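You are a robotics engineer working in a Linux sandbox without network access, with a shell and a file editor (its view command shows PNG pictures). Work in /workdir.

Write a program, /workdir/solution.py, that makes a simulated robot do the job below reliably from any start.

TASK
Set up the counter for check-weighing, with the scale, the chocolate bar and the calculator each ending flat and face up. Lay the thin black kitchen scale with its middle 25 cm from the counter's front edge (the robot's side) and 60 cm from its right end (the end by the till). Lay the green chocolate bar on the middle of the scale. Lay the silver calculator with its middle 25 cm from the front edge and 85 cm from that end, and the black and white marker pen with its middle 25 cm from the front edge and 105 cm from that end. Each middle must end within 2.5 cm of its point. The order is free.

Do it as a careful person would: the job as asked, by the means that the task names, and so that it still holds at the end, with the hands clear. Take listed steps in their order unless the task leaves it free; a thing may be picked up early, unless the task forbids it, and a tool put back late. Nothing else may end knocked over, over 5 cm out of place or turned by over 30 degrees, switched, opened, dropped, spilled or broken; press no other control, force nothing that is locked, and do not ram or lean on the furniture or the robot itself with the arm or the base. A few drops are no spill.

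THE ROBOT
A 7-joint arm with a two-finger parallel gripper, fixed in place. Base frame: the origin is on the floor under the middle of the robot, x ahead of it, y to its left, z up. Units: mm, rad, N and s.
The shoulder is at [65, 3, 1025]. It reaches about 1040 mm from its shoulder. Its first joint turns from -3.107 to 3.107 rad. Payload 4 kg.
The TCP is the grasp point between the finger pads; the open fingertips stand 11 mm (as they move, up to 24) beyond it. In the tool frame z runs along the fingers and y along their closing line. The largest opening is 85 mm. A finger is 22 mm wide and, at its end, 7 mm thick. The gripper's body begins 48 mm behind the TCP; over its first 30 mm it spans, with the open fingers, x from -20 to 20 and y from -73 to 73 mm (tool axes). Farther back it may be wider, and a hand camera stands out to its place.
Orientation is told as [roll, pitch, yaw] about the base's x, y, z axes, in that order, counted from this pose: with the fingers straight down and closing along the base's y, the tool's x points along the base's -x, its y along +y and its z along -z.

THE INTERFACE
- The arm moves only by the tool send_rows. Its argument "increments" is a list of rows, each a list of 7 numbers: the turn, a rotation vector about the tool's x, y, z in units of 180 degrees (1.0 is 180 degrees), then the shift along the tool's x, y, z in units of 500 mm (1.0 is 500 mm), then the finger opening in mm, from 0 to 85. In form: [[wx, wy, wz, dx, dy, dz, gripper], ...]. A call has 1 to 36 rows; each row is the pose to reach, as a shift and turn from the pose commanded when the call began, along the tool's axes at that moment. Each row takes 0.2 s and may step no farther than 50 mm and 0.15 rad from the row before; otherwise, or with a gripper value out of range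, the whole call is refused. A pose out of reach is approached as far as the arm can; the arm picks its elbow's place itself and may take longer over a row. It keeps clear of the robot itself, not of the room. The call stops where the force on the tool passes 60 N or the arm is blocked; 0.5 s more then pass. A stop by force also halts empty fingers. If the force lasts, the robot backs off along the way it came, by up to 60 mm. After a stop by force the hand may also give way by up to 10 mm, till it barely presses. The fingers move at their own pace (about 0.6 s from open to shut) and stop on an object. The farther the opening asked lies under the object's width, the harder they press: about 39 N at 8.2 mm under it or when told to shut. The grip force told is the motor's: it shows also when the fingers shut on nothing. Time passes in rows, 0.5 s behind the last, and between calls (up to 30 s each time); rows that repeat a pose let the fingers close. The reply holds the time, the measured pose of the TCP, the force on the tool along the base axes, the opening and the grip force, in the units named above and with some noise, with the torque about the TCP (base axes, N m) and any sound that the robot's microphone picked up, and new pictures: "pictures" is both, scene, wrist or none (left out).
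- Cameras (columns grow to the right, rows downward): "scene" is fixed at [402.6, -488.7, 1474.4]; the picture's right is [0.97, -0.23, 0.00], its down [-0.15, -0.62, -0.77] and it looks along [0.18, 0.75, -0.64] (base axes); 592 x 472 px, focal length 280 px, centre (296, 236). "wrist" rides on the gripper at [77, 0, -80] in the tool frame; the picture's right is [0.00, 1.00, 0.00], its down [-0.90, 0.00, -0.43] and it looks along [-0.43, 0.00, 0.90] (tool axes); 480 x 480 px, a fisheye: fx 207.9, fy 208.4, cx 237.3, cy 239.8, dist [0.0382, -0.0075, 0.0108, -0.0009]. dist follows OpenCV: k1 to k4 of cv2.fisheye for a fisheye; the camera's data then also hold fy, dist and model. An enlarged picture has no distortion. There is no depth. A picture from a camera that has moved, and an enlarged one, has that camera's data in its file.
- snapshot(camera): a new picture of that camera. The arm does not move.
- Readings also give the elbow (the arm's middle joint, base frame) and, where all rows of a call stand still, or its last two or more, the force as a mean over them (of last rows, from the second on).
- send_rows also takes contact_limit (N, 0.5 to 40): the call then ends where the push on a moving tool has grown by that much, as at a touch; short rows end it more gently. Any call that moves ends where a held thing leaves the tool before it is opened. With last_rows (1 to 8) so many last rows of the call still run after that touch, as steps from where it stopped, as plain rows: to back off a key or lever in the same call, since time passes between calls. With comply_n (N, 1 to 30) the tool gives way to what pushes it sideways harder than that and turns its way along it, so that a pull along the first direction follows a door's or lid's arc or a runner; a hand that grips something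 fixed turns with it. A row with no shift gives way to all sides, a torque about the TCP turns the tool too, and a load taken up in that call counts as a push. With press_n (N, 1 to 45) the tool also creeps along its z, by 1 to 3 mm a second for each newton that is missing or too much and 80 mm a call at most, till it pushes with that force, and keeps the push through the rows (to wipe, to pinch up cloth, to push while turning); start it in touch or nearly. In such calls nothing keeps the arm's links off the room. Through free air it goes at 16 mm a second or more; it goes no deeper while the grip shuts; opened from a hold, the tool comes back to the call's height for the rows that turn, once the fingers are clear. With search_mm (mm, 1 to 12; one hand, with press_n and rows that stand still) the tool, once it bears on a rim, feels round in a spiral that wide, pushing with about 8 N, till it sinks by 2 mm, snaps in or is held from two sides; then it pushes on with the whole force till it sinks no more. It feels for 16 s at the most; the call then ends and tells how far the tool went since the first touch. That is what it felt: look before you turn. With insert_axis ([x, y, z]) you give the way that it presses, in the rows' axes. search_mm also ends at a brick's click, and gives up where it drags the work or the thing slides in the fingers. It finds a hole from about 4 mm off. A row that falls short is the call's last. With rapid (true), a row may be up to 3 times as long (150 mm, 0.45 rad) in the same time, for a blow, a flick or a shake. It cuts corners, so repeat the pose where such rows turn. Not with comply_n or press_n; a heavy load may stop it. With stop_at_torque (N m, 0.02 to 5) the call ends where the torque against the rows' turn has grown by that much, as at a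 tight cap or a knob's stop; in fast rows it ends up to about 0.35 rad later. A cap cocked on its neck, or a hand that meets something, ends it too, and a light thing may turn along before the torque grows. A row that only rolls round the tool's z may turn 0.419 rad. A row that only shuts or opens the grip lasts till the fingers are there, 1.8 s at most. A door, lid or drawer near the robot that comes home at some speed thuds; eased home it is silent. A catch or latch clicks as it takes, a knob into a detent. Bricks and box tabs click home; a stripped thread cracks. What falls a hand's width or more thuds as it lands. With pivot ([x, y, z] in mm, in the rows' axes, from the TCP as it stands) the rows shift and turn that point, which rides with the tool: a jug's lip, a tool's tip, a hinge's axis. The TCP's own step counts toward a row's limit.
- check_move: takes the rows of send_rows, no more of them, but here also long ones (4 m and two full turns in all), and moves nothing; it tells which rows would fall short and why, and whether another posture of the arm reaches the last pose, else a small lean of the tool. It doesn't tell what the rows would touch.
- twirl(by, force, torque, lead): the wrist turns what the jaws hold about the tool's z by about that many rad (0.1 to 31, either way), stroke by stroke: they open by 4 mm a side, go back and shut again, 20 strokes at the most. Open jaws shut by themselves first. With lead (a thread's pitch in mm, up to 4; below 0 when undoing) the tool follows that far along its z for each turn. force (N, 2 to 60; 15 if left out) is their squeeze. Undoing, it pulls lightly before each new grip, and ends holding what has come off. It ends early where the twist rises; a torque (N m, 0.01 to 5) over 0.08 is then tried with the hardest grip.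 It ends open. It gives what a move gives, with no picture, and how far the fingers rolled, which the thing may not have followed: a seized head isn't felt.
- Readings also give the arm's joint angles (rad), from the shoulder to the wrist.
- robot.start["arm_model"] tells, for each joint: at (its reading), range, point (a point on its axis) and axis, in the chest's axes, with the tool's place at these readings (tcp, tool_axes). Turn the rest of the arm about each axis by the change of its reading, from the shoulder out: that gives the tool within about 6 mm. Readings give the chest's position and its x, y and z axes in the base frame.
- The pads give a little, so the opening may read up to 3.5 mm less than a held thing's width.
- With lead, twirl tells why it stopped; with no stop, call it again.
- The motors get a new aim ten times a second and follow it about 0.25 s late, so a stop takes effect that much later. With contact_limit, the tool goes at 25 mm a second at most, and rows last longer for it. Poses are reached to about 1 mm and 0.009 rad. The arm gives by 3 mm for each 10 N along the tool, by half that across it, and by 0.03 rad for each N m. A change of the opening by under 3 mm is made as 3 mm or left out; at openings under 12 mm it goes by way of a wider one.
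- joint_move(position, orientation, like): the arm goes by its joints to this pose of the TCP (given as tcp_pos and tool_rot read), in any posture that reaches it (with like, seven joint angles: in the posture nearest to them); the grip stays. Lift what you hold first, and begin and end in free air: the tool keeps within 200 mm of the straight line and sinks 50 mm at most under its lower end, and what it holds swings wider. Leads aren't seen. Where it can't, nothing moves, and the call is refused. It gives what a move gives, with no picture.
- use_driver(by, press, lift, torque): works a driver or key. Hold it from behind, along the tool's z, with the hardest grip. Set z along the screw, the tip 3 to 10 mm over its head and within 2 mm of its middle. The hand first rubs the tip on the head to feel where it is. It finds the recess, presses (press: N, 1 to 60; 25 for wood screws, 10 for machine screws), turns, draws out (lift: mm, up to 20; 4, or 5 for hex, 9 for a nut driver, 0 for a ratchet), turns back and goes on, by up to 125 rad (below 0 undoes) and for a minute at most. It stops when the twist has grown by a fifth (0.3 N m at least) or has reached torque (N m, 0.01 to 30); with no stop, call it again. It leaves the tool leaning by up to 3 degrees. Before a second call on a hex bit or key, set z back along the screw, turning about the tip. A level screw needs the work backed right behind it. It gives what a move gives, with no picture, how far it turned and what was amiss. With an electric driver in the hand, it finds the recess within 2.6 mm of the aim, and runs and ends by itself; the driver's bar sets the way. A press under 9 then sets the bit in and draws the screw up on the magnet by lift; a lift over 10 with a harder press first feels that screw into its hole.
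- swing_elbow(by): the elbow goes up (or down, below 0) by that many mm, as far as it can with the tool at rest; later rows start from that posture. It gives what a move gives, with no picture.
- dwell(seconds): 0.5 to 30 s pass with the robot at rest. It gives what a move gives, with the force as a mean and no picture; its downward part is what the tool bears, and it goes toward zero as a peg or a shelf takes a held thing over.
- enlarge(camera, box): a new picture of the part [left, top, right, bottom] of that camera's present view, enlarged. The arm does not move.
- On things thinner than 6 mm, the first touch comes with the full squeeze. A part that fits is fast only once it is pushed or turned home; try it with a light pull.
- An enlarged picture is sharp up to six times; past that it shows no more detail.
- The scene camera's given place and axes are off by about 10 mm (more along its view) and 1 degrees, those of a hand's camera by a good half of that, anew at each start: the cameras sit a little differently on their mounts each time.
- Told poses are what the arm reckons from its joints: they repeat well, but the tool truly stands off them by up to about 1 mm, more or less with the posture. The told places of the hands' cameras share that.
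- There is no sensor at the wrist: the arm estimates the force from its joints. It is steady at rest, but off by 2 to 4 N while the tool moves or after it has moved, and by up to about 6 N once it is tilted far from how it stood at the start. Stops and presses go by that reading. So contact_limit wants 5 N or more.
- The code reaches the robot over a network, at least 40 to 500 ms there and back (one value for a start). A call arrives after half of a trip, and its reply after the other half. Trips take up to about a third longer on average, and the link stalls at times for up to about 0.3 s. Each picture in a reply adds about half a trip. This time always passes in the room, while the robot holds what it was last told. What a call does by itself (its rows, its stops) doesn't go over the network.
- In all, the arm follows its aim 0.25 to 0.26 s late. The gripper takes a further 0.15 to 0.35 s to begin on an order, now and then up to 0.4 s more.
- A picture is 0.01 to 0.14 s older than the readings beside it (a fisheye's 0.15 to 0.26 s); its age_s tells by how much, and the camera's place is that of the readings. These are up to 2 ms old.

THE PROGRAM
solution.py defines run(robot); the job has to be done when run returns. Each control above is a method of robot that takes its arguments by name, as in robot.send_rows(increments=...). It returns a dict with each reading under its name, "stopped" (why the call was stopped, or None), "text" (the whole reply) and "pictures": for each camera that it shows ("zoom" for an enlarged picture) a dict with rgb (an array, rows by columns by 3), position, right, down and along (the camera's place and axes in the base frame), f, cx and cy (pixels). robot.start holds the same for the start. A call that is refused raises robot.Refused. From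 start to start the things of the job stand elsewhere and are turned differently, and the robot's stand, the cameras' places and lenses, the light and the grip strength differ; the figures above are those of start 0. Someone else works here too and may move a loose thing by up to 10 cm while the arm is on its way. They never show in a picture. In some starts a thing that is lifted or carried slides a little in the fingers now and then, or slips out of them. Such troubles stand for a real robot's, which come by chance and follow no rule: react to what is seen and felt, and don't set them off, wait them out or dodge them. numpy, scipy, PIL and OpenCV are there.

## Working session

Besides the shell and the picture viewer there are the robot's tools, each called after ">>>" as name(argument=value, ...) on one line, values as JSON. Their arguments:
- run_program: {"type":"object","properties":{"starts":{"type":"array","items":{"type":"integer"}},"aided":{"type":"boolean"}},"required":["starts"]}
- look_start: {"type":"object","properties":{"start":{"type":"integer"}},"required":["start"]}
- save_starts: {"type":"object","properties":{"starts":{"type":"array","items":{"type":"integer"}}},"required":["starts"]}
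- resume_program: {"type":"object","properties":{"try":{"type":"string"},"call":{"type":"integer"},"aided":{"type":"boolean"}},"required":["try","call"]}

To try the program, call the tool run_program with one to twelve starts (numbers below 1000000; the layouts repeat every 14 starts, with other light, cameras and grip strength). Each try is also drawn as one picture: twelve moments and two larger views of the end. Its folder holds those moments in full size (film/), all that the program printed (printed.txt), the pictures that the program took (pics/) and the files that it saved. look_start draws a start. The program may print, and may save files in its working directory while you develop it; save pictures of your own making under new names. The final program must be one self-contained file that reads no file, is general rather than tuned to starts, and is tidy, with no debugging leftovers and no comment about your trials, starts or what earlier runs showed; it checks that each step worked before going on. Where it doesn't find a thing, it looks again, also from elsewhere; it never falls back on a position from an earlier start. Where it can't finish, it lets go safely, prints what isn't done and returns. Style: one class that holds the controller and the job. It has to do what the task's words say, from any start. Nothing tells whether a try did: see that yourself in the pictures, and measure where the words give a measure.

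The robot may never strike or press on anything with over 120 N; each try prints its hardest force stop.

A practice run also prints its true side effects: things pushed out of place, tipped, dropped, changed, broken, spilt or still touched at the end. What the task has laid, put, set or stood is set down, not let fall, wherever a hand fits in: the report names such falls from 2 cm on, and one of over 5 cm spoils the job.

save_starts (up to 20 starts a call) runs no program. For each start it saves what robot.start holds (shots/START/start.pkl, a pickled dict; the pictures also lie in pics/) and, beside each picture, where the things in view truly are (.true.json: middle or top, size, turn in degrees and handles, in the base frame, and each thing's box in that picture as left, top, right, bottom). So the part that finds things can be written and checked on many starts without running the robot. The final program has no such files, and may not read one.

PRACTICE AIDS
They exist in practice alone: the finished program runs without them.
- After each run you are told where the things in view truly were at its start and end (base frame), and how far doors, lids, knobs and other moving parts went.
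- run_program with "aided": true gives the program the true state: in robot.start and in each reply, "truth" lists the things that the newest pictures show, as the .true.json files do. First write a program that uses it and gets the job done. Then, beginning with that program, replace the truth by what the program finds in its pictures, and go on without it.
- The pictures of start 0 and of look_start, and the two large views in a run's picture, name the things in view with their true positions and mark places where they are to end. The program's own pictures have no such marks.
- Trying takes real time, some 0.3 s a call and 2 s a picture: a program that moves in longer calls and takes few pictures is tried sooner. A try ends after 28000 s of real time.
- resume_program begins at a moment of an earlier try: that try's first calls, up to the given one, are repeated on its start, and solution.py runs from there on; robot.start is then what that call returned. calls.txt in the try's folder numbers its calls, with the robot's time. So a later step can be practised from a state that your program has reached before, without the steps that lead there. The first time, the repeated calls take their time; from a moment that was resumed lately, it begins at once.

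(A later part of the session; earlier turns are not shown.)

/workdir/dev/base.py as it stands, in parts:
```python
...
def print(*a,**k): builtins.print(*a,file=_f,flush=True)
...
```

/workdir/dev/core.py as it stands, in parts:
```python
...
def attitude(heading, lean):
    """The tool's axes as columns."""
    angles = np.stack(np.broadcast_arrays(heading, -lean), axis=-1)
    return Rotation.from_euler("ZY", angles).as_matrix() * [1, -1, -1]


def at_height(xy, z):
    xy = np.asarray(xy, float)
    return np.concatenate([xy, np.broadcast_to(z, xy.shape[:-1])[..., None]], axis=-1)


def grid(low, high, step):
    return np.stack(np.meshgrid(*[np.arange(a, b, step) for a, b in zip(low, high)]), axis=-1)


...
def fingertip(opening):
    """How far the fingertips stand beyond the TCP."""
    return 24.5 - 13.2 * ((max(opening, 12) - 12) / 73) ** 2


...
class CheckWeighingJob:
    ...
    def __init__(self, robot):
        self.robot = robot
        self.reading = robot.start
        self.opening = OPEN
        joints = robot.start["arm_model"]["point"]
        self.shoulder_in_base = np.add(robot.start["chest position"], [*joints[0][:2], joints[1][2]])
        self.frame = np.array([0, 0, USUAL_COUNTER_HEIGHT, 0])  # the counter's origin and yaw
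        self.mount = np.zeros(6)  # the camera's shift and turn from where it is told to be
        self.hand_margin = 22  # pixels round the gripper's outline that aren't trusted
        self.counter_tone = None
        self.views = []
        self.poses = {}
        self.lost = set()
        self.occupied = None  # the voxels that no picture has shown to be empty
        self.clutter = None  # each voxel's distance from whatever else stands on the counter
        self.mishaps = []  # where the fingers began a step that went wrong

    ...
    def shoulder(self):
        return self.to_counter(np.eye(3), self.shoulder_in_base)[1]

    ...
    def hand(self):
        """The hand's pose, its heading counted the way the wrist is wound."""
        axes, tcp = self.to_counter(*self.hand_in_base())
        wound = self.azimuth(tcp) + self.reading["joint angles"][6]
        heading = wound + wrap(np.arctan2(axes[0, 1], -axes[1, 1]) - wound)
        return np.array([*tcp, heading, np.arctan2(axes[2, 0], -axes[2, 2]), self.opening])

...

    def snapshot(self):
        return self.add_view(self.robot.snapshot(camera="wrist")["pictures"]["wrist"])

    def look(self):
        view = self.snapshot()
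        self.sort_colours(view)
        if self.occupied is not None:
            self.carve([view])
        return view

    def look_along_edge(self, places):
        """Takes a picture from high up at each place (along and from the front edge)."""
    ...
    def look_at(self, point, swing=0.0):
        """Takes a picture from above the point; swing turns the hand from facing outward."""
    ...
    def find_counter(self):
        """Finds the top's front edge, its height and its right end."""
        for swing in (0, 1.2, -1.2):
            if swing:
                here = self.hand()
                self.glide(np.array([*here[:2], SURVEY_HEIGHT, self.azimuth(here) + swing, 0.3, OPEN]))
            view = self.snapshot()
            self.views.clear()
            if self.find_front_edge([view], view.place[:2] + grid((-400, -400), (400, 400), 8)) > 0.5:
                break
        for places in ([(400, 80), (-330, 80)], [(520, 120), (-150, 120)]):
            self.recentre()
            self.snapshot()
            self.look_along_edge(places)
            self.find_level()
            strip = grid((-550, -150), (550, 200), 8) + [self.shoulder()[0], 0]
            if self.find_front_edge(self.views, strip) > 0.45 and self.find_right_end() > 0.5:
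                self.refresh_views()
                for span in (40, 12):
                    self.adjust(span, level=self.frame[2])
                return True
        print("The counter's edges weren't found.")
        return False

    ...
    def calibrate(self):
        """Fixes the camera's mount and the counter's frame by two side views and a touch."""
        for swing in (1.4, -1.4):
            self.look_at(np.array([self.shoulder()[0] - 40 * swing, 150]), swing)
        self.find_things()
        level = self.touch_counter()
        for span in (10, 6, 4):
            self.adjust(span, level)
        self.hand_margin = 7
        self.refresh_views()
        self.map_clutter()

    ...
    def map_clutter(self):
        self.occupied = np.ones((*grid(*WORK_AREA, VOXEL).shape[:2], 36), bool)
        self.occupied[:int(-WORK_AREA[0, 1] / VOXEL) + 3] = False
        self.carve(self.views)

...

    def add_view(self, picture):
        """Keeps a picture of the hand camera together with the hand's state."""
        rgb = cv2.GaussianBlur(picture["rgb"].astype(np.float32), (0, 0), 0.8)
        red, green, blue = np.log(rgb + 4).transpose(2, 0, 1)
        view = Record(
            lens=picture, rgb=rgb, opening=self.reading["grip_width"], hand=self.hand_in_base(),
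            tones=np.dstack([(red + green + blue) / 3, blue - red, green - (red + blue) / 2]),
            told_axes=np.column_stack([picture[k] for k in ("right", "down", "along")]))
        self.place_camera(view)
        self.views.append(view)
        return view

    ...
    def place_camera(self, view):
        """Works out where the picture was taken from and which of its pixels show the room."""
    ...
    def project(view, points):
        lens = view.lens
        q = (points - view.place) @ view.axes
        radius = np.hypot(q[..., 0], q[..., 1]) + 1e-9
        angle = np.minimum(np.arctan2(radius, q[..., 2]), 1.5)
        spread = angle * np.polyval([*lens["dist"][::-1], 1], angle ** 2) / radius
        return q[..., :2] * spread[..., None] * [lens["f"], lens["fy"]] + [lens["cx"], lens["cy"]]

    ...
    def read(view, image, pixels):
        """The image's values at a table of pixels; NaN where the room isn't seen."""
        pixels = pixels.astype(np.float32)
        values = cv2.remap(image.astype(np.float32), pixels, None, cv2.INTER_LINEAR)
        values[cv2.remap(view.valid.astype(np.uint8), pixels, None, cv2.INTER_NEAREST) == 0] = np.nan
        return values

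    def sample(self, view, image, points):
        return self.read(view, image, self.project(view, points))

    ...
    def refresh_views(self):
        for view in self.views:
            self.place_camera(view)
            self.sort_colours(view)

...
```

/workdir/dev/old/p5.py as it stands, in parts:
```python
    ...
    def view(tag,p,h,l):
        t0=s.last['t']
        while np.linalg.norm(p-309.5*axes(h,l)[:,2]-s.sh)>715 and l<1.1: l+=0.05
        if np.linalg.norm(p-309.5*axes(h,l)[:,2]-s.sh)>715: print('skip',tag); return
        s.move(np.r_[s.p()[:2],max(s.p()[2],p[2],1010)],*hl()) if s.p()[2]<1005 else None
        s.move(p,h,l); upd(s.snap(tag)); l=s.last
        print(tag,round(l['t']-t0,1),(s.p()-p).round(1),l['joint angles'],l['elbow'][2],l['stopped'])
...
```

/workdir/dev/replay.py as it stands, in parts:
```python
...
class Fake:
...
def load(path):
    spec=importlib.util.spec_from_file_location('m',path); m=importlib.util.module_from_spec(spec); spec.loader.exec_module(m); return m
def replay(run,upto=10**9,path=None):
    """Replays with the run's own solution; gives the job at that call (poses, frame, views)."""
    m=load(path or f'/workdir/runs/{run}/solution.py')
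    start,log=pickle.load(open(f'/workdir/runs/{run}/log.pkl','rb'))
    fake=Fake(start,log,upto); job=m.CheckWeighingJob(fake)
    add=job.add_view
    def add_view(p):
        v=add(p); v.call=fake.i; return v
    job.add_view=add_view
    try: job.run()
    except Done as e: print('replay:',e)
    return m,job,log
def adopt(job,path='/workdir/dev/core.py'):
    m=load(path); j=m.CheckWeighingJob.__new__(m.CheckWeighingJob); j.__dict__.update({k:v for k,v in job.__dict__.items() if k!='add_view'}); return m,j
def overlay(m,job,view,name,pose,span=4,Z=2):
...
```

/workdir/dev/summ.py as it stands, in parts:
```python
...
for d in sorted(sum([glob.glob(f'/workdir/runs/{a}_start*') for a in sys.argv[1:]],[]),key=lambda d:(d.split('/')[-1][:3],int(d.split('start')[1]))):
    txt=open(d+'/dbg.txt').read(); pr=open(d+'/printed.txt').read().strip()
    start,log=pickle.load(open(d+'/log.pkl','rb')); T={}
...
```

>>> run_program(starts=[1,3,14,16,18,19,20,21,22,23,24,26], aided=true)

```text
start 1: the program ran to its end; ended at 299 s after 111 calls; force stops 0; side effects: none; picture: runs/013_start1/film.png
truly, at the start (base frame, mm): kitchen scale middle [599.0, 142.0, 929.0], turned -45.0 degrees; packing counter top [576.0, 541.0, 920.0], turned -45.0 degrees; chocolate bar middle [708.0, -91.0, 926.0], turned -45.0 degrees; calculator middle [293.0, 381.0, 930.0], turned -45.0 degrees; marker pen middle [208.0, 518.0, 929.0], turned -45.0 degrees; kitchen scale tare button middle [577.0, 43.0, 939.0], slid to -0.0 (shut 0.0, open 2.0)
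truly, at the end (base frame, mm): kitchen scale middle [583.0, 308.0, 929.0], turned -46.0 degrees; packing counter top [576.0, 541.0, 920.0], turned -45.0 degrees; chocolate bar middle [582.0, 307.0, 944.0], turned -46.0 degrees; calculator middle [406.0, 486.0, 930.0], turned -44.0 degrees; marker pen middle [260.0, 628.0, 929.0], turned -45.0 degrees; kitchen scale tare button middle [560.0, 209.0, 939.0], slid to -0.0 (shut 0.0, open 2.0)
truly, parts that move: kitchen scale tare button slides from 0 (shut) to 2 (open) mm: -0 at the start, -0 to -0 on the way, -0 at the end; stationery drawer slides from 0 (shut) to 250 (open) mm: 0 at the start, 0 to 0 on the way, 0 at the end; cleaning drawer slides from 0 (shut) to 250 (open) mm: 0 at the start, 0 to 0 on the way, 0 at the end; spares drawer slides from 0 (shut) to 250 (open) mm: 0 at the start, 0 to 0 on the way, 0 at the end; stapler arm turns from 0 (shut) to 9 (open) degrees: -0 at the start, -0 to -0 on the way, -0 at the end

start 3: the simulator could not run this start; take another

start 14: the program did not end by itself; ended at 130 s after 65 calls; force stops 0; side effects: none; picture: runs/013_start14/film.png
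truly, at the start (base frame, mm): kitchen scale middle [665.0, 360.0, 929.0], turned -45.0 degrees; packing counter top [576.0, 541.0, 920.0], turned -45.0 degrees; chocolate bar middle [622.0, 31.0, 926.0], turned -45.0 degrees; calculator middle [309.0, 421.0, 930.0], turned -45.0 degrees; marker pen middle [152.0, 605.0, 929.0], turned -45.0 degrees; spares drawer middle [37.0, 659.0, 828.0], slid to 0.0 (shut 0.0, open 250.0); stationery drawer middle [358.0, 337.0, 828.0], slid to 0.0 (shut 0.0, open 250.0)
truly, at the end (base frame, mm): kitchen scale middle [578.0, 309.0, 929.0], turned -46.0 degrees; packing counter top [576.0, 541.0, 920.0], turned -45.0 degrees; chocolate bar middle [622.0, 31.0, 926.0], turned -45.0 degrees; calculator middle [290.0, 383.0, 930.0], turned -46.0 degrees; marker pen middle [152.0, 605.0, 929.0], turned -45.0 degrees; kitchen scale tare button middle [555.0, 210.0, 939.0], slid to -0.0 (shut 0.0, open 2.0)
truly, parts that move: spares drawer slides from 0 (shut) to 250 (open) mm: 0 at the start, 0 to 0 on the way, 0 at the end; stationery drawer slides from 0 (shut) to 250 (open) mm: 0 at the start, 0 to 0 on the way, 0 at the end; kitchen scale tare button slides from 0 (shut) to 2 (open) mm: -0 at the start, -0 to -0 on the way, -0 at the end; stapler arm turns from 0 (shut) to 9 (open) degrees: -0 at the start, -0 to -0 on the way, -0 at the end

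start 16: the program ran to its end; ended at 258 s after 123 calls; force stops 0; side effects: none; picture: runs/013_start16/film.png
truly, at the start (base frame, mm): kitchen scale middle [505.0, 146.0, 929.0], turned -45.0 degrees; packing counter top [576.0, 470.0, 920.0], turned -45.0 degrees; chocolate bar middle [719.0, -114.0, 926.0], turned -45.0 degrees; calculator middle [295.0, 311.0, 930.0], turned -45.0 degrees; marker pen middle [184.0, 478.0, 929.0], turned -45.0 degrees; spares drawer middle [37.0, 588.0, 828.0], slid to 0.0 (shut 0.0, open 250.0); stationery drawer middle [358.0, 267.0, 828.0], slid to 0.0 (shut 0.0, open 250.0)
truly, at the end (base frame, mm): kitchen scale middle [580.0, 239.0, 929.0], turned -45.0 degrees; packing counter top [576.0, 470.0, 920.0], turned -45.0 degrees; chocolate bar middle [580.0, 239.0, 944.0], turned -45.0 degrees; calculator middle [403.0, 417.0, 930.0], turned -44.0 degrees; marker pen middle [258.0, 559.0, 929.0], turned -45.0 degrees; kitchen scale tare button middle [558.0, 139.0, 939.0], slid to -0.0 (shut 0.0, open 2.0)
truly, parts that move: spares drawer slides from 0 (shut) to 250 (open) mm: 0 at the start, 0 to 0 on the way, 0 at the end; stationery drawer slides from 0 (shut) to 250 (open) mm: 0 at the start, 0 to 0 on the way, 0 at the end; kitchen scale tare button slides from 0 (shut) to 2 (open) mm: -0 at the start, -0 to -0 on the way, -0 at the end

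start 18: the program ran to its end; ended at 246 s after 116 calls; force stops 0; side effects: none; picture: runs/013_start18/film.png
truly, at the start (base frame, mm): kitchen scale middle [469.0, 318.0, 929.0], turned -45.0 degrees; packing counter top [576.0, 541.0, 920.0], turned -45.0 degrees; chocolate bar middle [776.0, -65.0, 926.0], turned -45.0 degrees; calculator middle [268.0, 429.0, 930.0], turned -45.0 degrees; marker pen middle [82.0, 578.0, 929.0], turned -45.0 degrees; kitchen scale tare button middle [447.0, 218.0, 939.0], slid to -0.0 (shut 0.0, open 2.0); stationery drawer middle [358.0, 337.0, 828.0], slid to 0.0 (shut 0.0, open 250.0)
truly, at the end (base frame, mm): kitchen scale middle [577.0, 314.0, 929.0], turned -45.0 degrees; packing counter top [576.0, 541.0, 920.0], turned -45.0 degrees; chocolate bar middle [577.0, 315.0, 944.0], turned -45.0 degrees; calculator middle [400.0, 491.0, 930.0], turned -44.0 degrees; marker pen middle [258.0, 631.0, 929.0], turned -45.0 degrees; kitchen scale tare button middle [555.0, 215.0, 939.0], slid to -0.0 (shut 0.0, open 2.0)
truly, parts that move: kitchen scale tare button slides from 0 (shut) to 2 (open) mm: -0 at the start, -0 to -0 on the way, -0 at the end; stationery drawer slides from 0 (shut) to 250 (open) mm: 0 at the start, 0 to 0 on the way, 0 at the end; stapler arm turns from 0 (shut) to 9 (open) degrees: -0 at the start, -0 to -0 on the way, -0 at the end

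start 19: the program ran to its end; ended at 222 s after 104 calls; force stops 0; side effects: none; picture: runs/013_start19/film.png
truly, at the start (base frame, mm): kitchen scale middle [419.0, 267.0, 929.0], turned -45.0 degrees; packing counter top [541.0, 506.0, 920.0], turned -45.0 degrees; chocolate bar middle [674.0, 118.0, 926.0], turned -45.0 degrees; calculator middle [237.0, 407.0, 930.0], turned -45.0 degrees; marker pen middle [105.0, 547.0, 929.0], turned -45.0 degrees; kitchen scale tare button middle [397.0, 168.0, 939.0], slid to -0.0 (shut 0.0, open 2.0); stationery drawer middle [323.0, 302.0, 828.0], slid to 0.0 (shut 0.0, open 250.0); stapler arm middle [712.0, 490.0, 961.0], turned to -0.0 degrees (shut 0.0, open 9.0)
truly, at the end (base frame, mm): kitchen scale middle [541.0, 279.0, 929.0], turned -45.0 degrees; packing counter top [541.0, 506.0, 920.0], turned -45.0 degrees; chocolate bar middle [540.0, 279.0, 944.0], turned -45.0 degrees; calculator middle [366.0, 454.0, 930.0], turned -44.0 degrees; marker pen middle [224.0, 594.0, 929.0], turned -45.0 degrees; kitchen scale tare button middle [519.0, 179.0, 939.0], slid to -0.0 (shut 0.0, open 2.0); stationery drawer middle [323.0, 302.0, 828.0], slid to 0.0 (shut 0.0, open 250.0)
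truly, parts that move: kitchen scale tare button slides from 0 (shut) to 2 (open) mm: -0 at the start, -0 to -0 on the way, -0 at the end; stationery drawer slides from 0 (shut) to 250 (open) mm: 0 at the start, 0 to 0 on the way, 0 at the end; stapler arm turns from 0 (shut) to 9 (open) degrees: -0 at the start, -0 to -0 on the way, -0 at the end; cleaning drawer slides from 0 (shut) to 250 (open) mm: 0 at the start, 0 to 0 on the way, 0 at the end; spares drawer slides from 0 (shut) to 250 (open) mm: 0 at the start, 0 to 0 on the way, 0 at the end

start 20: the program ran to its end; ended at 250 s after 104 calls; force stops 0; side effects: none; picture: runs/013_start20/film.png
truly, at the start (base frame, mm): kitchen scale middle [296.0, -563.0, 929.0], turned -135.0 degrees; packing counter top [576.0, -612.0, 920.0], turned -135.0 degrees; chocolate bar middle [137.0, -922.0, 926.0], turned -135.0 degrees; calculator middle [472.0, -260.0, 930.0], turned -135.0 degrees; marker pen middle [715.0, -60.0, 929.0], turned -135.0 degrees; kitchen scale tare button middle [196.0, -541.0, 939.0], slid to -0.0 (shut 0.0, open 2.0)
truly, at the end (base frame, mm): kitchen scale middle [345.0, -615.0, 929.0], turned -136.0 degrees; packing counter top [576.0, -612.0, 920.0], turned -135.0 degrees; chocolate bar middle [346.0, -614.0, 944.0], turned -136.0 degrees; calculator middle [522.0, -441.0, 930.0], turned -135.0 degrees; marker pen middle [664.0, -296.0, 929.0], turned -135.0 degrees; stationery drawer middle [373.0, -394.0, 828.0], slid to 0.0 (shut 0.0, open 250.0); kitchen scale tare button middle [246.0, -592.0, 939.0], slid to -0.0 (shut 0.0, open 2.0)
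truly, parts that move: kitchen scale tare button slides from 0 (shut) to 2 (open) mm: -0 at the start, -0 to -0 on the way, -0 at the end; stationery drawer slides from 0 (shut) to 250 (open) mm: 0 at the start, 0 to 0 on the way, 0 at the end; cleaning drawer slides from 0 (shut) to 250 (open) mm: 0 at the start, 0 to 0 on the way, 0 at the end; spares drawer slides from 0 (shut) to 250 (open) mm: 0 at the start, 0 to 0 on the way, 0 at the end; stapler arm turns from 0 (shut) to 9 (open) degrees: -0 at the start, -0 to -0 on the way, -0 at the end

start 21: the program did not end by itself; ended at 158 s after 83 calls; force stops 0; side effects: none; picture: runs/013_start21/film.png
truly, at the start (base frame, mm): kitchen scale middle [541.0, 390.0, 929.0], turned -45.0 degrees; packing counter top [611.0, 577.0, 920.0], turned -45.0 degrees; chocolate bar middle [806.0, 98.0, 926.0], turned -45.0 degrees; calculator middle [324.0, 446.0, 930.0], turned -45.0 degrees; marker pen middle [219.0, 557.0, 929.0], turned -45.0 degrees; kitchen scale tare button middle [519.0, 290.0, 939.0], slid to -0.0 (shut 0.0, open 2.0); stationery drawer middle [394.0, 373.0, 828.0], slid to 0.0 (shut 0.0, open 250.0); cleaning drawer middle [716.0, 51.0, 828.0], slid to 0.0 (shut 0.0, open 250.0)
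truly, at the end (base frame, mm): kitchen scale middle [613.0, 347.0, 929.0], turned -46.0 degrees; packing counter top [611.0, 577.0, 920.0], turned -45.0 degrees; chocolate bar middle [806.0, 98.0, 926.0], turned -45.0 degrees; calculator middle [441.0, 523.0, 930.0], turned -45.0 degrees; marker pen middle [231.0, 573.0, 930.0], turned -43.0 degrees; spares drawer middle [72.0, 694.0, 828.0], slid to 0.0 (shut 0.0, open 250.0); stationery drawer middle [394.0, 373.0, 828.0], slid to 0.0 (shut 0.0, open 250.0); stapler arm middle [642.0, 701.0, 961.0], turned to -0.0 degrees (shut 0.0, open 9.0); stapler middle [641.0, 702.0, 936.0], turned -45.0 degrees
truly, parts that move: kitchen scale tare button slides from 0 (shut) to 2 (open) mm: -0 at the start, -0 to -0 on the way, -0 at the end; stationery drawer slides from 0 (shut) to 250 (open) mm: 0 at the start, 0 to 0 on the way, 0 at the end; cleaning drawer slides from 0 (shut) to 250 (open) mm: 0 at the start, 0 to 0 on the way, 0 at the end; spares drawer slides from 0 (shut) to 250 (open) mm: 0 at the start, 0 to 0 on the way, 0 at the end; stapler arm turns from 0 (shut) to 9 (open) degrees: -0 at the start, -0 to -0 on the way, -0 at the end

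start 22: the simulator could not run this start; take another

start 23: the program ran to its end; ended at 269 s after 120 calls; force stops 0; side effects: none; picture: runs/013_start23/film.png
truly, at the start (base frame, mm): kitchen scale middle [435.0, 375.0, 929.0], turned -45.0 degrees; packing counter top [576.0, 541.0, 920.0], turned -45.0 degrees; chocolate bar middle [650.0, -56.0, 926.0], turned -45.0 degrees; calculator middle [258.0, 467.0, 930.0], turned -45.0 degrees; marker pen middle [112.0, 560.0, 929.0], turned -45.0 degrees; kitchen scale tare button middle [413.0, 276.0, 939.0], slid to -0.0 (shut 0.0, open 2.0); stationery drawer middle [359.0, 337.0, 828.0], slid to 0.0 (shut 0.0, open 250.0); spares drawer middle [37.0, 659.0, 828.0], slid to 0.0 (shut 0.0, open 250.0)
truly, at the end (base frame, mm): kitchen scale middle [578.0, 311.0, 929.0], turned -46.0 degrees; packing counter top [576.0, 541.0, 920.0], turned -45.0 degrees; chocolate bar middle [580.0, 311.0, 944.0], turned -46.0 degrees; calculator middle [402.0, 488.0, 930.0], turned -45.0 degrees; marker pen middle [260.0, 629.0, 929.0], turned -45.0 degrees; kitchen scale tare button middle [555.0, 211.0, 939.0], slid to -0.0 (shut 0.0, open 2.0)
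truly, parts that move: kitchen scale tare button slides from 0 (shut) to 2 (open) mm: -0 at the start, -0 to -0 on the way, -0 at the end; stationery drawer slides from 0 (shut) to 250 (open) mm: 0 at the start, 0 to 0 on the way, 0 at the end; spares drawer slides from 0 (shut) to 250 (open) mm: 0 at the start, 0 to 0 on the way, 0 at the end; cleaning drawer slides from 0 (shut) to 250 (open) mm: 0 at the start, 0 to 0 on the way, 0 at the end; stapler arm turns from 0 (shut) to 9 (open) degrees: -0 at the start, -0 to -0 on the way, -0 at the end

start 24: the program did not end by itself; ended at 134 s after 77 calls; force stops 0; side effects: none; picture: runs/013_start24/film.png
truly, at the start (base frame, mm): kitchen scale middle [655.0, 417.0, 929.0], turned -45.0 degrees; packing counter top [612.0, 576.0, 920.0], turned -45.0 degrees; chocolate bar middle [837.0, 138.0, 926.0], turned -45.0 degrees; calculator middle [398.0, 387.0, 930.0], turned -45.0 degrees; marker pen middle [148.0, 586.0, 929.0], turned -45.0 degrees; stationery drawer middle [394.0, 373.0, 828.0], slid to 0.0 (shut 0.0, open 250.0)
truly, at the end (base frame, mm): kitchen scale middle [616.0, 351.0, 929.0], turned -45.0 degrees; packing counter top [612.0, 576.0, 920.0], turned -45.0 degrees; chocolate bar middle [837.0, 138.0, 926.0], turned -45.0 degrees; calculator middle [439.0, 522.0, 930.0], turned -45.0 degrees; marker pen middle [148.0, 586.0, 929.0], turned -45.0 degrees
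truly, parts that move: stationery drawer slides from 0 (shut) to 250 (open) mm: 0 at the start, 0 to 0 on the way, 0 at the end; kitchen scale tare button slides from 0 (shut) to 2 (open) mm: -0 at the start, -0 to -0 on the way, -0 at the end; stapler arm turns from 0 (shut) to 9 (open) degrees: -0 at the start, -0 to -0 on the way, -0 at the end

start 26: the program ran to its end; ended at 272 s after 124 calls; force stops 0; side effects: none; picture: runs/013_start26/film.png
truly, at the start (base frame, mm): kitchen scale middle [506.0, 335.0, 929.0], turned -45.0 degrees; packing counter top [576.0, 541.0, 920.0], turned -45.0 degrees; chocolate bar middle [758.0, -61.0, 926.0], turned -45.0 degrees; calculator middle [194.0, 433.0, 930.0], turned -45.0 degrees; marker pen middle [49.0, 605.0, 929.0], turned -45.0 degrees; stationery drawer middle [359.0, 337.0, 828.0], slid to 0.0 (shut 0.0, open 250.0)
truly, at the end (base frame, mm): kitchen scale middle [578.0, 312.0, 929.0], turned -45.0 degrees; packing counter top [576.0, 541.0, 920.0], turned -45.0 degrees; chocolate bar middle [578.0, 314.0, 944.0], turned -46.0 degrees; calculator middle [404.0, 488.0, 930.0], turned -45.0 degrees; marker pen middle [262.0, 629.0, 930.0], turned -45.0 degrees; kitchen scale tare button middle [555.0, 213.0, 939.0], slid to -0.0 (shut 0.0, open 2.0); stationery drawer middle [359.0, 337.0, 828.0], slid to 0.0 (shut 0.0, open 250.0)
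truly, parts that move: stationery drawer slides from 0 (shut) to 250 (open) mm: 0 at the start, 0 to 0 on the way, 0 at the end; kitchen scale tare button slides from 0 (shut) to 2 (open) mm: -0 at the start, -0 to -0 on the way, -0 at the end; cleaning drawer slides from 0 (shut) to 250 (open) mm: 0 at the start, 0 to 0 on the way, 0 at the end; spares drawer slides from 0 (shut) to 250 (open) mm: 0 at the start, 0 to 0 on the way, 0 at the end; stapler arm turns from 0 (shut) to 9 (open) degrees: -0 at the start, -0 to -0 on the way, -0 at the end
```

```bash
cd /workdir && python3 dev/summ.py 013
```

```text
013_start1 L1 [4.7 3.8 1.9 1.4] cal [ 2.5 -0.5 -0.5 -0. ] #111 t=299 push=4 carry=2 doubt=1 srch=1 minfit 0.91 Traceback (most recent call last):
  File "/workdir/dev/summ.py", line 6, in <module>
    start,log=pickle.load(open(d+'/log.pkl','rb')); T={}
                          ~~~~^^^^^^^^^^^^^^^^^^^
FileNotFoundError: [Errno 2] No such file or directory: '/workdir/runs/013_start3/log.pkl'
```

```bash
cd /workdir && for s in 3 14 21 22 24; do echo == $s; ls runs/013_start$s; cat runs/013_start$s/printed.txt | tail -5; tail -n 3 runs/013_start$s/dbg.txt | cut -c1-160; tail -n 2 runs/013_start$s/calls.txt | cut -c1-150; done; free -m; nproc; cat /sys/fs/cgroup/memory.max /sys/fs/cgroup/memory.peak /sys/fs/cgroup/memory.events 2>/dev/null; df -h /workdir | tail -1; du -sh runs
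```

```text
== 3
dbg.txt
pics
printed.txt
solution.py
    lower True [-0.03 -0.19 -0.39] #74 t=197 hand=[-1003.06   148.09    49.04     3.14     0.      45.  ] w=45.2 gf=0.0 F=[0.2, -0.4, 0.5] q=[ 0.9   0.62 -0.51 
    shares {'scale': 0.0, 'calculator': 0.0, 'pen': 0.0, 'bar': 0.0}  #75
    lower True [-0.46 -0.05  0.61] #76 t=200 hand=[-1003.49   148.23    28.04     3.14     0.      45.  ] w=45.2 gf=0.0 F=[0.6, -0.7, 0.9] q=[ 0.9   0.65 -0.5  
== 14
calls.txt
dbg.txt
film
film.png
pics
printed.txt
solution.py
    lower True [0.03 0.21 0.47] #62 t=127 hand=[-856.34    2.87   45.39    1.55    0.     55.  ] w=55.1 gf=0.0 F=[-0.4, 0.0, 0.1] q=[ 0.9   0.22 -0.23  1.89  0.
    shares {'scale': 0.0, 'calculator': 0.03, 'pen': 0.0, 'bar': 0.0}  #63
    lower True [ 0.17  0.07 -0.53] #64 t=129 hand=[-856.2     2.73   22.39    1.55    0.     55.  ] w=55.1 gf=0.1 F=[0.3, 0.1, 0.4] q=[ 0.95  0.25 -0.18  1.94  
64 129.2 s send_rows
65 129.5 s snapshot
== 21
calls.txt
dbg.txt
film
film.png
pics
printed.txt
solution.py
      TRUE move marker pen [-1032.26   138.07     0.04] z 930.0 tilt 54
    lower True [ 0.13 -0.01 -0.38] #82 t=157 hand=[-1026.18   138.63    51.04     3.18     0.26    45.  ] w=45.2 gf=0.1 F=[1.3, 1.0, 0.6] q=[ 0.86  0.75 -0.59  
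      TRUE move marker pen [-1032.26   138.07     0.04] z 930.0 tilt 54
82 157.1 s send_rows
83 157.5 s snapshot
== 22
dbg.txt
pics
printed.txt
solution.py
  push [-812.63  279.81   14.3    -0.01    0.     85.  ] -> [-695.78  279.22   14.3    -0.01    0.     85.  ] 0.3
      TRUE move kitchen scale [-601.54  325.79    0.  ] z 929.0 tilt 0
    pushed True
== 24
calls.txt
dbg.txt
film
film.png
pics
printed.txt
solution.py
    lower True [ 0.19 -0.43  0.06] #74 t=132 hand=[-1096.61    90.12    51.49     3.15     0.25    45.  ] w=45.2 gf=0.1 F=[0.1, 0.0, 0.9] q=[ 1.03  0.69 -0.52  
    shares {'scale': 0.0, 'calculator': 0.0, 'pen': 0.0, 'bar': 0.0}  #75
    lower True [ 0.19 -0.29 -0.54] #76 t=134 hand=[-1096.61    90.26    28.89     3.15     0.25    45.  ] w=45.2 gf=0.1 F=[0.4, -0.2, 0.8] q=[ 1.03  0.71 -0.52 
76 134.2 s send_rows
77 134.3 s snapshot
               total        used        free      shared  buff/cache   available
Mem:            3984         358        3448          13         398        3625
Swap:              0           0           0
2
/dev/vda        252G  2.7G   79G   4% /
1.3G	runstail: cannot open 'runs/013_start3/calls.txt' for reading: No such file or directory
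tail: cannot open 'runs/013_start22/calls.txt' for reading: No such file or directory
```

```bash
dmesg 2>/dev/null | grep -i -E 'oom|killed' | tail -8 | cut -c1-200; cd /workdir; cat > /tmp/t.py <<'EOF'
import sys,resource; sys.path.insert(0,'/workdir/dev')
from replay import *
print('base',resource.getrusage(0).ru_maxrss/1024)
for c in (2,7,9,15,40,200):
    m,job,log=replay('013_start16',c)
    print(c,len(job.views),resource.getrusage(0).ru_maxrss/1024); del job,log
EOF
python3 /tmp/t.py | grep -v replay
```

```text
base 42.671875
2 0 146.05859375
7 3 292.70703125
9 4 309.5859375
15 7 418.625
40 15 628.71484375
200 45 1189.9921875
```

```bash
cd /workdir && cat > dev/ed.py <<'EOF'
class Ed:
    def __init__(s,p='/workdir/dev/core.py'): s.p=p; s.t=open(p).read()
    def rep(s,a,b,n=1):
        assert s.t.count(a)==n,(s.t.count(a),a); s.t=s.t.replace(a,b)
    def between(s,a,b,new):
        assert s.t.count(a)==1,(s.t.count(a),a)
        i=s.t.index(a); j=s.t.index(b,i); s.t=s.t[:i]+new+s.t[j:]
    def save(s): open(s.p,'w').write(s.t)
EOF
python3 - <<'EOF'
import sys; sys.path.insert(0,'/workdir/dev')
from ed import Ed
e=Ed()
e.rep('''        self.views = []
''','''        self.views = []  # those that the frame and the mount are fitted to
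''')
e.rep('''    def snapshot(self):
        return self.add_view(self.robot.snapshot(camera="wrist")["pictures"]["wrist"])

''','')
e.between('    def add_view(self, picture):','        rgb = cv2.Gauss','''    def snapshot(self):
        """A new picture of the hand camera together with the hand's state."""
        picture = self.robot.snapshot(camera="wrist")["pictures"]["wrist"]
''')
e.rep('''        self.place_camera(view)
        self.views.append(view)
        return view''','''        self.place_camera(view)
        return view''')
e.rep('''            view = self.snapshot()
            self.views.clear()
''','''            view = self.snapshot()
''')
e.rep('''            self.snapshot()
            self.look_along_edge(places)
''','''            self.views += [self.snapshot(), *self.look_along_edge(places)]
''')
e.rep('''            self.look_at(np.array([self.shoulder()[0] - 40 * swing, 150]), swing)
''','''            place = np.array([self.shoulder()[0] - 40 * swing, 150])
            self.views.append(self.look_at(place, swing))
''')
e.rep('''        self.refresh_views()
        self.map_clutter()

    def touch''','''        self.refresh_views()
        self.map_clutter()
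        self.views.clear()

    def touch''')
e.save()
r=Ed('/workdir/dev/replay.py')
r.rep('''    add=job.add_view
    def add_view(p):
        v=add(p); v.call=fake.i; return v
    job.add_view=add_view
''','''    add=job.snapshot; job.V={}
    def snapshot():
        v=add(); v.call=fake.i
        if keep is True or fake.i in keep or fake.i>=upto-1: job.V[fake.i]=v
        return v
    job.snapshot=snapshot
''')
r.rep("def replay(run,upto=10**9,path=None):","def replay(run,upto=10**9,path=None,keep=()):")
r.rep("if k!='add_view'","if k!='snapshot'")
r.save()
r=Ed('/workdir/dev/summ.py')
r.rep("    txt=open(d+'/dbg.txt')","    if not os.path.exists(d+'/log.pkl'): print(d,'NO LOG'); continue\n    txt=open(d+'/dbg.txt')")
r.save()
EOF
python3 dev/summ.py 013; cat > /tmp/t.py <<'EOF'
import sys,resource; sys.path.insert(0,'/workdir/dev')
from replay import *
m,job,log=replay('013_start16',200,'/workdir/dev/core.py')
print(resource.getrusage(0).ru_maxrss/1024)
EOF
python3 /tmp/t.py
```

```text
013_start1 L1 [4.7 3.8 1.9 1.4] cal [ 2.5 -0.5 -0.5 -0. ] #111 t=299 push=4 carry=2 doubt=1 srch=1 minfit 0.91 
/workdir/runs/013_start3 NO LOG
/workdir/runs/013_start14 NO LOG
013_start16 L2 [1.3 0.2 3.4 0. ] cal [-0.6 1.4 -0.3 0.1] #123 t=258 push=4 carry=3 FAIL=1 land=1 srch=2 minfit 0.96 
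013_start18 L4 [3.8 4.1 3.7 1. ] cal [-2.1 3.2 -0.8 0.2] #116 t=246 push=4 carry=2 doubt=1 land=4 srch=1 minfit 0.91 
013_start19 L5 [4.5 2.  2.4 1. ] cal [-1.6 1. 0.3 0.1] #104 t=221 push=4 carry=2 minfit 0.91 
013_start20 L6 [1.3 2.4 1.4 1.4] cal [ 1.2 0.1 -0.3 0. ] #104 t=250 push=4 carry=2 minfit 0.98 
/workdir/runs/013_start21 NO LOG
/workdir/runs/013_start22 NO LOG
013_start23 L9 [1.5 0.8 1.4 2. ] cal [ 0.6 0.5 -0.5 0. ] #120 t=269 push=5 carry=2 land=3 minfit 0.89 
/workdir/runs/013_start24 NO LOG
013_start26 L12 [1.7 1.2 0.8 2. ] cal [ 0.3 1.8 -0.2 0.1] #124 t=272 push=4 carry=3 FAIL=1 land=2 srch=1 minfit 0.53 
295.65625
```

```bash
cd /workdir && for d in runs/013_start{1,16,18,23,26,21,14}; do echo == $d; sed -n '12,300p' $d/dbg.txt | cut -c1-150 | grep -E 'DOUBT|LANDING|TRUE move|  push |search|  carry |FAIL|stopped: .*left|fit \w+ 0\.[0-7]' | grep -B1 -E 'DOUBT|LANDING|search|FAIL|fit'; done
```

```text
== runs/013_start1
      TRUE move calculator [-796.53  105.48    0.02] z 930.0 tilt 0
    shares {'scale': 0.0, 'calculator': 0.38, 'pen': 0.0, 'bar': 0.0} DOUBT #43
      TRUE move calculator [-757.64  111.86    0.02] z 930.0 tilt 0
    fit calculator 0.0 [-852.76   95.11    0.  ] bare 0.97 #46
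    search calculator 0.8 [-756.  108.    0.]
== runs/013_start16
      TRUE move kitchen scale [-597.86  249.03   -0.  ] z 929.0 tilt 0
    fit calculator 0.0 [-848.91   97.34    0.  ] bare 0.55 #43
    search calculator 0.86 [-864.  168.    0.]
--
      #94 stopped: stopped in row 9: the held thing left the tool; the commanded pose is now the measured one [-1.4, -0.7, 0.0]
    carried FAILED
    fit bar 0.19 [-356.91  159.59   -0.02] bare 0.39 #98
    search bar 0.82 [-308.  140.    0.]
== runs/013_start18
    LANDING not bare #19
    LANDING not bare #24
    LANDING not bare #26
--
      TRUE move chocolate bar [-227.01  166.48    0.01] z 926.0 tilt 0
    shares {'scale': 0.0, 'calculator': 0.0, 'pen': 0.0, 'bar': 0.69} DOUBT #88
    LANDING not bare #88
    fit bar 0.13 [-194.64  121.88    0.07] bare 0.71 #91
    search bar 0.82 [-228.  168.    0.]
== runs/013_start23
    LANDING not bare #19
    LANDING not bare #24
    LANDING not bare #26
== runs/013_start26
    LANDING not bare #19
    LANDING not bare #26
--
      TRUE move marker pen [-1132.75   153.88     0.03] z 930.0 tilt 72
    carried FAILED
--
      TRUE move marker pen [-1132.75   153.88     0.03] z 930.0 tilt 72
    fit pen 0.53 [-1119.59   154.04     0.05] bare 0.06 #83
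    search pen 0.78 [-1132.     156.       0.13]
== runs/013_start21
      TRUE move marker pen [-1032.26   138.07     0.04] z 930.0 tilt 54
    carried FAILED
== runs/013_start14
      TRUE move calculator [-777.32   94.55   -0.02] z 930.0 tilt 0
    shares {'scale': 0.0, 'calculator': 0.67, 'pen': 0.0, 'bar': 0.0} DOUBT #43
    fit calculator 0.0 [-867.74  135.75   -0.  ] bare 0.95 #46
    search calculator 0.67 [-780.     92.      6.15]
```

```bash
cd /workdir && for s in 26 21; do echo == $s; cut -c1-190 runs/013_start$s/dbg.txt | grep -A3 -B14 'FAILED'; done; sed -n '12,22p' runs/013_start16/dbg.txt | cut -c1-150; grep -B22 'search calculator 0.86' runs/013_start16/dbg.txt | cut -c1-150 | grep -v lower
```

```text
== 26
plan pen 0.0s [('pen', None, [-1050.0, 250.0, -0.0])]
    shares {'scale': 0.0, 'calculator': 0.0, 'pen': 0.0, 'bar': 0.0}  #72
    fit pen 1.0 [-1183.69    83.85    -0.  ] bare 0.0 #72
    lower True [ 0.06 -0.32 -0.64] #74 t=186 hand=[-1183.63    83.53    48.8      3.14    -0.      45.  ] w=45.2 gf=0.0 F=[0.2, 0.4, 1.1] q=[ 1.33  0.86 -0.67  0.93  0.49  1.49  0.5 ]
    shares {'scale': 0.0, 'calculator': 0.0, 'pen': 0.0, 'bar': 0.0}  #75
    lower True [ 0.06 -0.46  0.06] #76 t=189 hand=[-1183.63    83.39    27.5      3.14     0.      45.  ] w=45.2 gf=0.1 F=[-0.6, 0.4, 0.7] q=[ 1.32  0.88 -0.67  0.96  0.49  1.44  0.5 ]
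    shares {'scale': 0.0, 'calculator': 0.0, 'pen': 0.0, 'bar': 0.0}  #77
  carry pen err [-0.6  1.3  0. ] [-1183.69    83.85    27.44     3.14     0.      45.  ] -> [-1050.     250.      27.44     3.14     0.      12.  ] 0.71
      TRUE move marker pen [-1183.06    82.54    -0.  ] z 929.0 tilt 2
    fingers 12 #78 t=192 hand=[-1183.56    83.6     27.7      3.14     0.      12.  ] w=16.8 gf=11.7 F=[-0.5, 0.5, 0.7] q=[ 1.32  0.88 -0.67  0.96  0.49  1.44  0.5 ]
      TRUE move marker pen [-1132.75   155.3      0.03] z 930.0 tilt 81
      #79 stopped: stopped in row 8: the held thing left the tool; the commanded pose is now the measured one [-1.4, 1.5, 0.7]
      TRUE move marker pen [-1132.75   153.88     0.03] z 930.0 tilt 72
    fingers 45 #80 t=196 hand=[-1119.94   163.27    42.4      3.14     0.      45.  ] w=44.8 gf=0.1 F=[-1.4, 1.4, -0.6] q=[ 1.19  0.92 -0.68  0.84  0.52  1.52  0.68]
    carried FAILED
      TRUE move marker pen [-1132.75   153.88     0.03] z 930.0 tilt 72
      TRUE move marker pen [-1132.75   153.88     0.03] z 930.0 tilt 72
      TRUE move marker pen [-1132.75   153.88     0.03] z 930.0 tilt 72
== 21
plan pen 0.0s [('pen', None, [-1050.0, 250.0, 0.0])]
    shares {'scale': 0.0, 'calculator': 0.0, 'pen': 0.0, 'bar': 0.0}  #67
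    fit pen 1.0 [-1028.41   119.49     0.  ] bare 0.0 #67
    lower True [-1.25 -0.02  0.32] #69 t=135 hand=[-1024.83   119.47    51.74     3.14     0.25    45.  ] w=45.2 gf=0.0 F=[3.1, 2.1, 0.4] q=[ 0.86  0.7  -0.58  1.24  0.15  1.17  1.  ]
    shares {'scale': 0.0, 'calculator': 0.0, 'pen': 0.0, 'bar': 0.0}  #70
    lower True [0.59 0.12 0.52] #71 t=138 hand=[-1022.99   119.61    29.94     3.14     0.26    45.  ] w=45.2 gf=0.1 F=[2.4, -0.2, -0.5] q=[ 0.84  0.71 -0.58  1.29  0.16  1.1   1.01]
    shares {'scale': 0.0, 'calculator': 0.0, 'pen': 0.0, 'bar': 0.0}  #72
  carry pen err [ 1.   1.2 -0. ] [-1023.59   119.49    29.42     3.14     0.26    45.  ] -> [-1045.17   250.      29.42     3.14     0.26    12.  ] 0.97
      TRUE move marker pen [-1029.43   118.27     0.  ] z 929.0 tilt 1
    fingers 12 #73 t=140 hand=[-1023.28   119.47    30.04     3.14     0.26    12.  ] w=16.7 gf=18.1 F=[2.1, 0.0, -0.5] q=[ 0.84  0.71 -0.58  1.29  0.16  1.1   1.01]
      TRUE move marker pen [-1032.26   138.07     0.04] z 930.0 tilt 54
      #74 stopped: stopped in row 5: the held thing left the tool; the commanded pose is now the measured one [3.0, 1.6, -0.6]
      TRUE move marker pen [-1032.26   138.07     0.04] z 930.0 tilt 54
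    fingers 45 #75 t=144 hand=[-1027.1    148.6     43.74     3.14     0.25    45.  ] w=45.2 gf=0.1 F=[3.0, 2.6, -1.2] q=[ 0.88  0.77 -0.56  1.13  0.17  1.21  1.02]
    carried FAILED
      TRUE move marker pen [-1032.26   138.07     0.04] z 930.0 tilt 54
      TRUE move marker pen [-1032.26   138.07     0.04] z 930.0 tilt 54
      TRUE move marker pen [-1032.26   138.07     0.04] z 930.0 tilt 54
      #16 stopped: stopped in row 23: the force on the tool changed by as much as was asked; the commanded pose now lies on the row's line, as far alo
touch 919.7 #17 t=42 hand=[-997.83   69.88   62.22    2.07   -0.     85.  ] w=85.1 gf=0.1 F=[-1.0, -0.1, -0.6] q=[ 0.98  0.34 -0.42  1.7   0.15  1.13 
cal [-0.6  1.4 -0.3  0.1] [-4.99  5.52 -2.95  5.28  2.64  4.09] {'scale': array([-0.3,  0.6, -0.1]), 'calculator': array([ 17.8, -71.5,  -0.9]), 'pen'
    {'scale': array([-585.66,  130.85,    3.14]), 'calculator': array([-848.91,   97.34,    0.  ]), 'pen': array([-1047.04,   138.4 ,     0.  ]), 'bar
plan scale 0.1s [('scale', 3, [-585.4, 250.0, 3.1]), ('scale', 0, [-600.0, 250.0, 3.1])]
    fit scale 0.98 [-585.29  130.38    3.14] bare 0.0 #19
  locate scale [-585.29  130.38    3.14] err [ 0.   0.2 -0.1] 
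plan scale 0.0s [('scale', 3, [-585.0, 250.0, 3.1]), ('scale', 0, [-600.0, 250.0, 3.1])]
    shares {'scale': 0.0, 'calculator': 0.0, 'pen': 0.0, 'bar': 0.0}  #21
    lower True [-0.11  0.16  1.11] #22 t=51 hand=[-585.73   -0.38   37.41    1.58   -0.     85.  ] w=85.1 gf=0.2 F=[-1.0, 0.7, -0.3] q=[0.17 0.22 0.02
    shares {'scale': 0.0, 'calculator': 0.0, 'pen': 0.0, 'bar': 0.0}  #23
    shares {'scale': 0.0, 'calculator': 0.0, 'pen': 0.0, 'bar': 0.0}  #21
    shares {'scale': 0.0, 'calculator': 0.0, 'pen': 0.0, 'bar': 0.0}  #23
    shares {'scale': 0.02, 'calculator': 0.0, 'pen': 0.0, 'bar': 0.0}  #25
  push [-585.62   -0.55   14.3     1.57    0.     85.  ] -> [-585.3   129.03   14.3     1.57    0.     85.  ] 0.0
      TRUE move kitchen scale [-586.55  249.01   -0.  ] z 929.0 tilt 0
    pushed True
    fit scale 0.97 [-586.15  248.85    3.14] bare 0.0 #30
  locate scale [-586.15  248.85    3.14] err [ 0.4 -0.2  0.1] 
    shares {'scale': 0.0, 'calculator': 0.0, 'pen': 0.0, 'bar': 0.0}  #32
    shares {'scale': 0.0, 'calculator': 0.0, 'pen': 0.0, 'bar': 0.0}  #34
    shares {'scale': 0.0, 'calculator': 0.0, 'pen': 0.0, 'bar': 0.0}  #36
  push [-480.22  248.81   14.3     3.14    0.     85.  ] -> [-504.07  248.82   14.3     3.14    0.     85.  ] 0.0
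      TRUE move kitchen scale [-597.86  249.03   -0.  ] z 929.0 tilt 0
    pushed True
    fit scale 0.96 [-597.72  248.67    3.14] bare 0.0 #41
  locate scale [-597.72  248.67    3.14] err [ 0.1 -0.4 -0. ] 
plan calculator 0.1s [('calculator', 1, [-849.1, 250.0, 0.0])]
    fit calculator 0.0 [-848.91   97.34    0.  ] bare 0.55 #43
    search calculator 0.86 [-864.  168.    0.]
```

```bash
cd /workdir && cat > /tmp/t.py <<'EOF'
import sys; sys.path.insert(0,'/workdir/dev')
from replay import *
rows=[]
for run,cs in (('013_start18',(19,26)),('013_start23',(19,26)),('013_start26',(19,26))):
    m=load('/workdir/dev/core.py')
    J=m.CheckWeighingJob; old=J.landing_is_bare
    start,log=pickle.load(open(f'/workdir/runs/{run}/log.pkl','rb')); fake=Fake(start,log,max(cs)+1); job=J(fake)
    def lb(view,hand):
        r=old(job,view,hand)
        if fake.i in cs:
            img=np.clip(view.lens['rgb'][...,::-1]*1.3,0,255).astype(np.uint8).copy()
            for side in (-1,1):
                spot = m.grid((-9, 2), (10, 12), 3) + [0, hand[5] / 2]
                points = m.at_height(spot * [1, side], m.fingertip(hand[5])) @ m.attitude(*hand[3:5]).T + hand[:3]
                P=m.at_height(points[...,:2],0)
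                print(run,fake.i,side,{k:round(float(np.nanmean(job.sample(view,view.colours[k],P))),2) for k in ('counter','light','dark')})
                for p in job.project(view,P).reshape(-1,2): cv2.circle(img,tuple(p.round().astype(int)),0,(0,255,255),-1)
            rows.append(img[100:420,60:420])
        return r
    job.landing_is_bare=lb
    try: job.run()
    except Done: pass
cv2.imwrite('/tmp/o.png',np.vstack([np.hstack(rows[::2]),np.hstack(rows[1::2])]))
EOF
python3 /tmp/t.py 2>&1| grep -v replay
```

```text
013_start18 19 -1 {'counter': 1.0, 'light': 0.0, 'dark': 0.04}
013_start18 19 1 {'counter': 0.03, 'light': 0.56, 'dark': 0.0}
013_start18 26 -1 {'counter': 0.99, 'light': 0.0, 'dark': 0.21}
013_start18 26 1 {'counter': 0.01, 'light': 0.44, 'dark': 0.0}
013_start23 19 -1 {'counter': 0.99, 'light': 0.0, 'dark': 0.15}
013_start23 19 1 {'counter': 0.14, 'light': 0.14, 'dark': 0.0}
013_start23 26 -1 {'counter': 0.91, 'light': 0.0, 'dark': 0.34}
013_start23 26 1 {'counter': 0.14, 'light': 0.05, 'dark': 0.0}
013_start26 19 -1 {'counter': 0.99, 'light': 0.0, 'dark': 0.2}
013_start26 19 1 {'counter': 0.19, 'light': 0.07, 'dark': 0.0}
013_start26 26 -1 {'counter': 0.81, 'light': 0.0, 'dark': 0.46}
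013_start26 26 1 {'counter': 0.18, 'light': 0.04, 'dark': 0.0}
```

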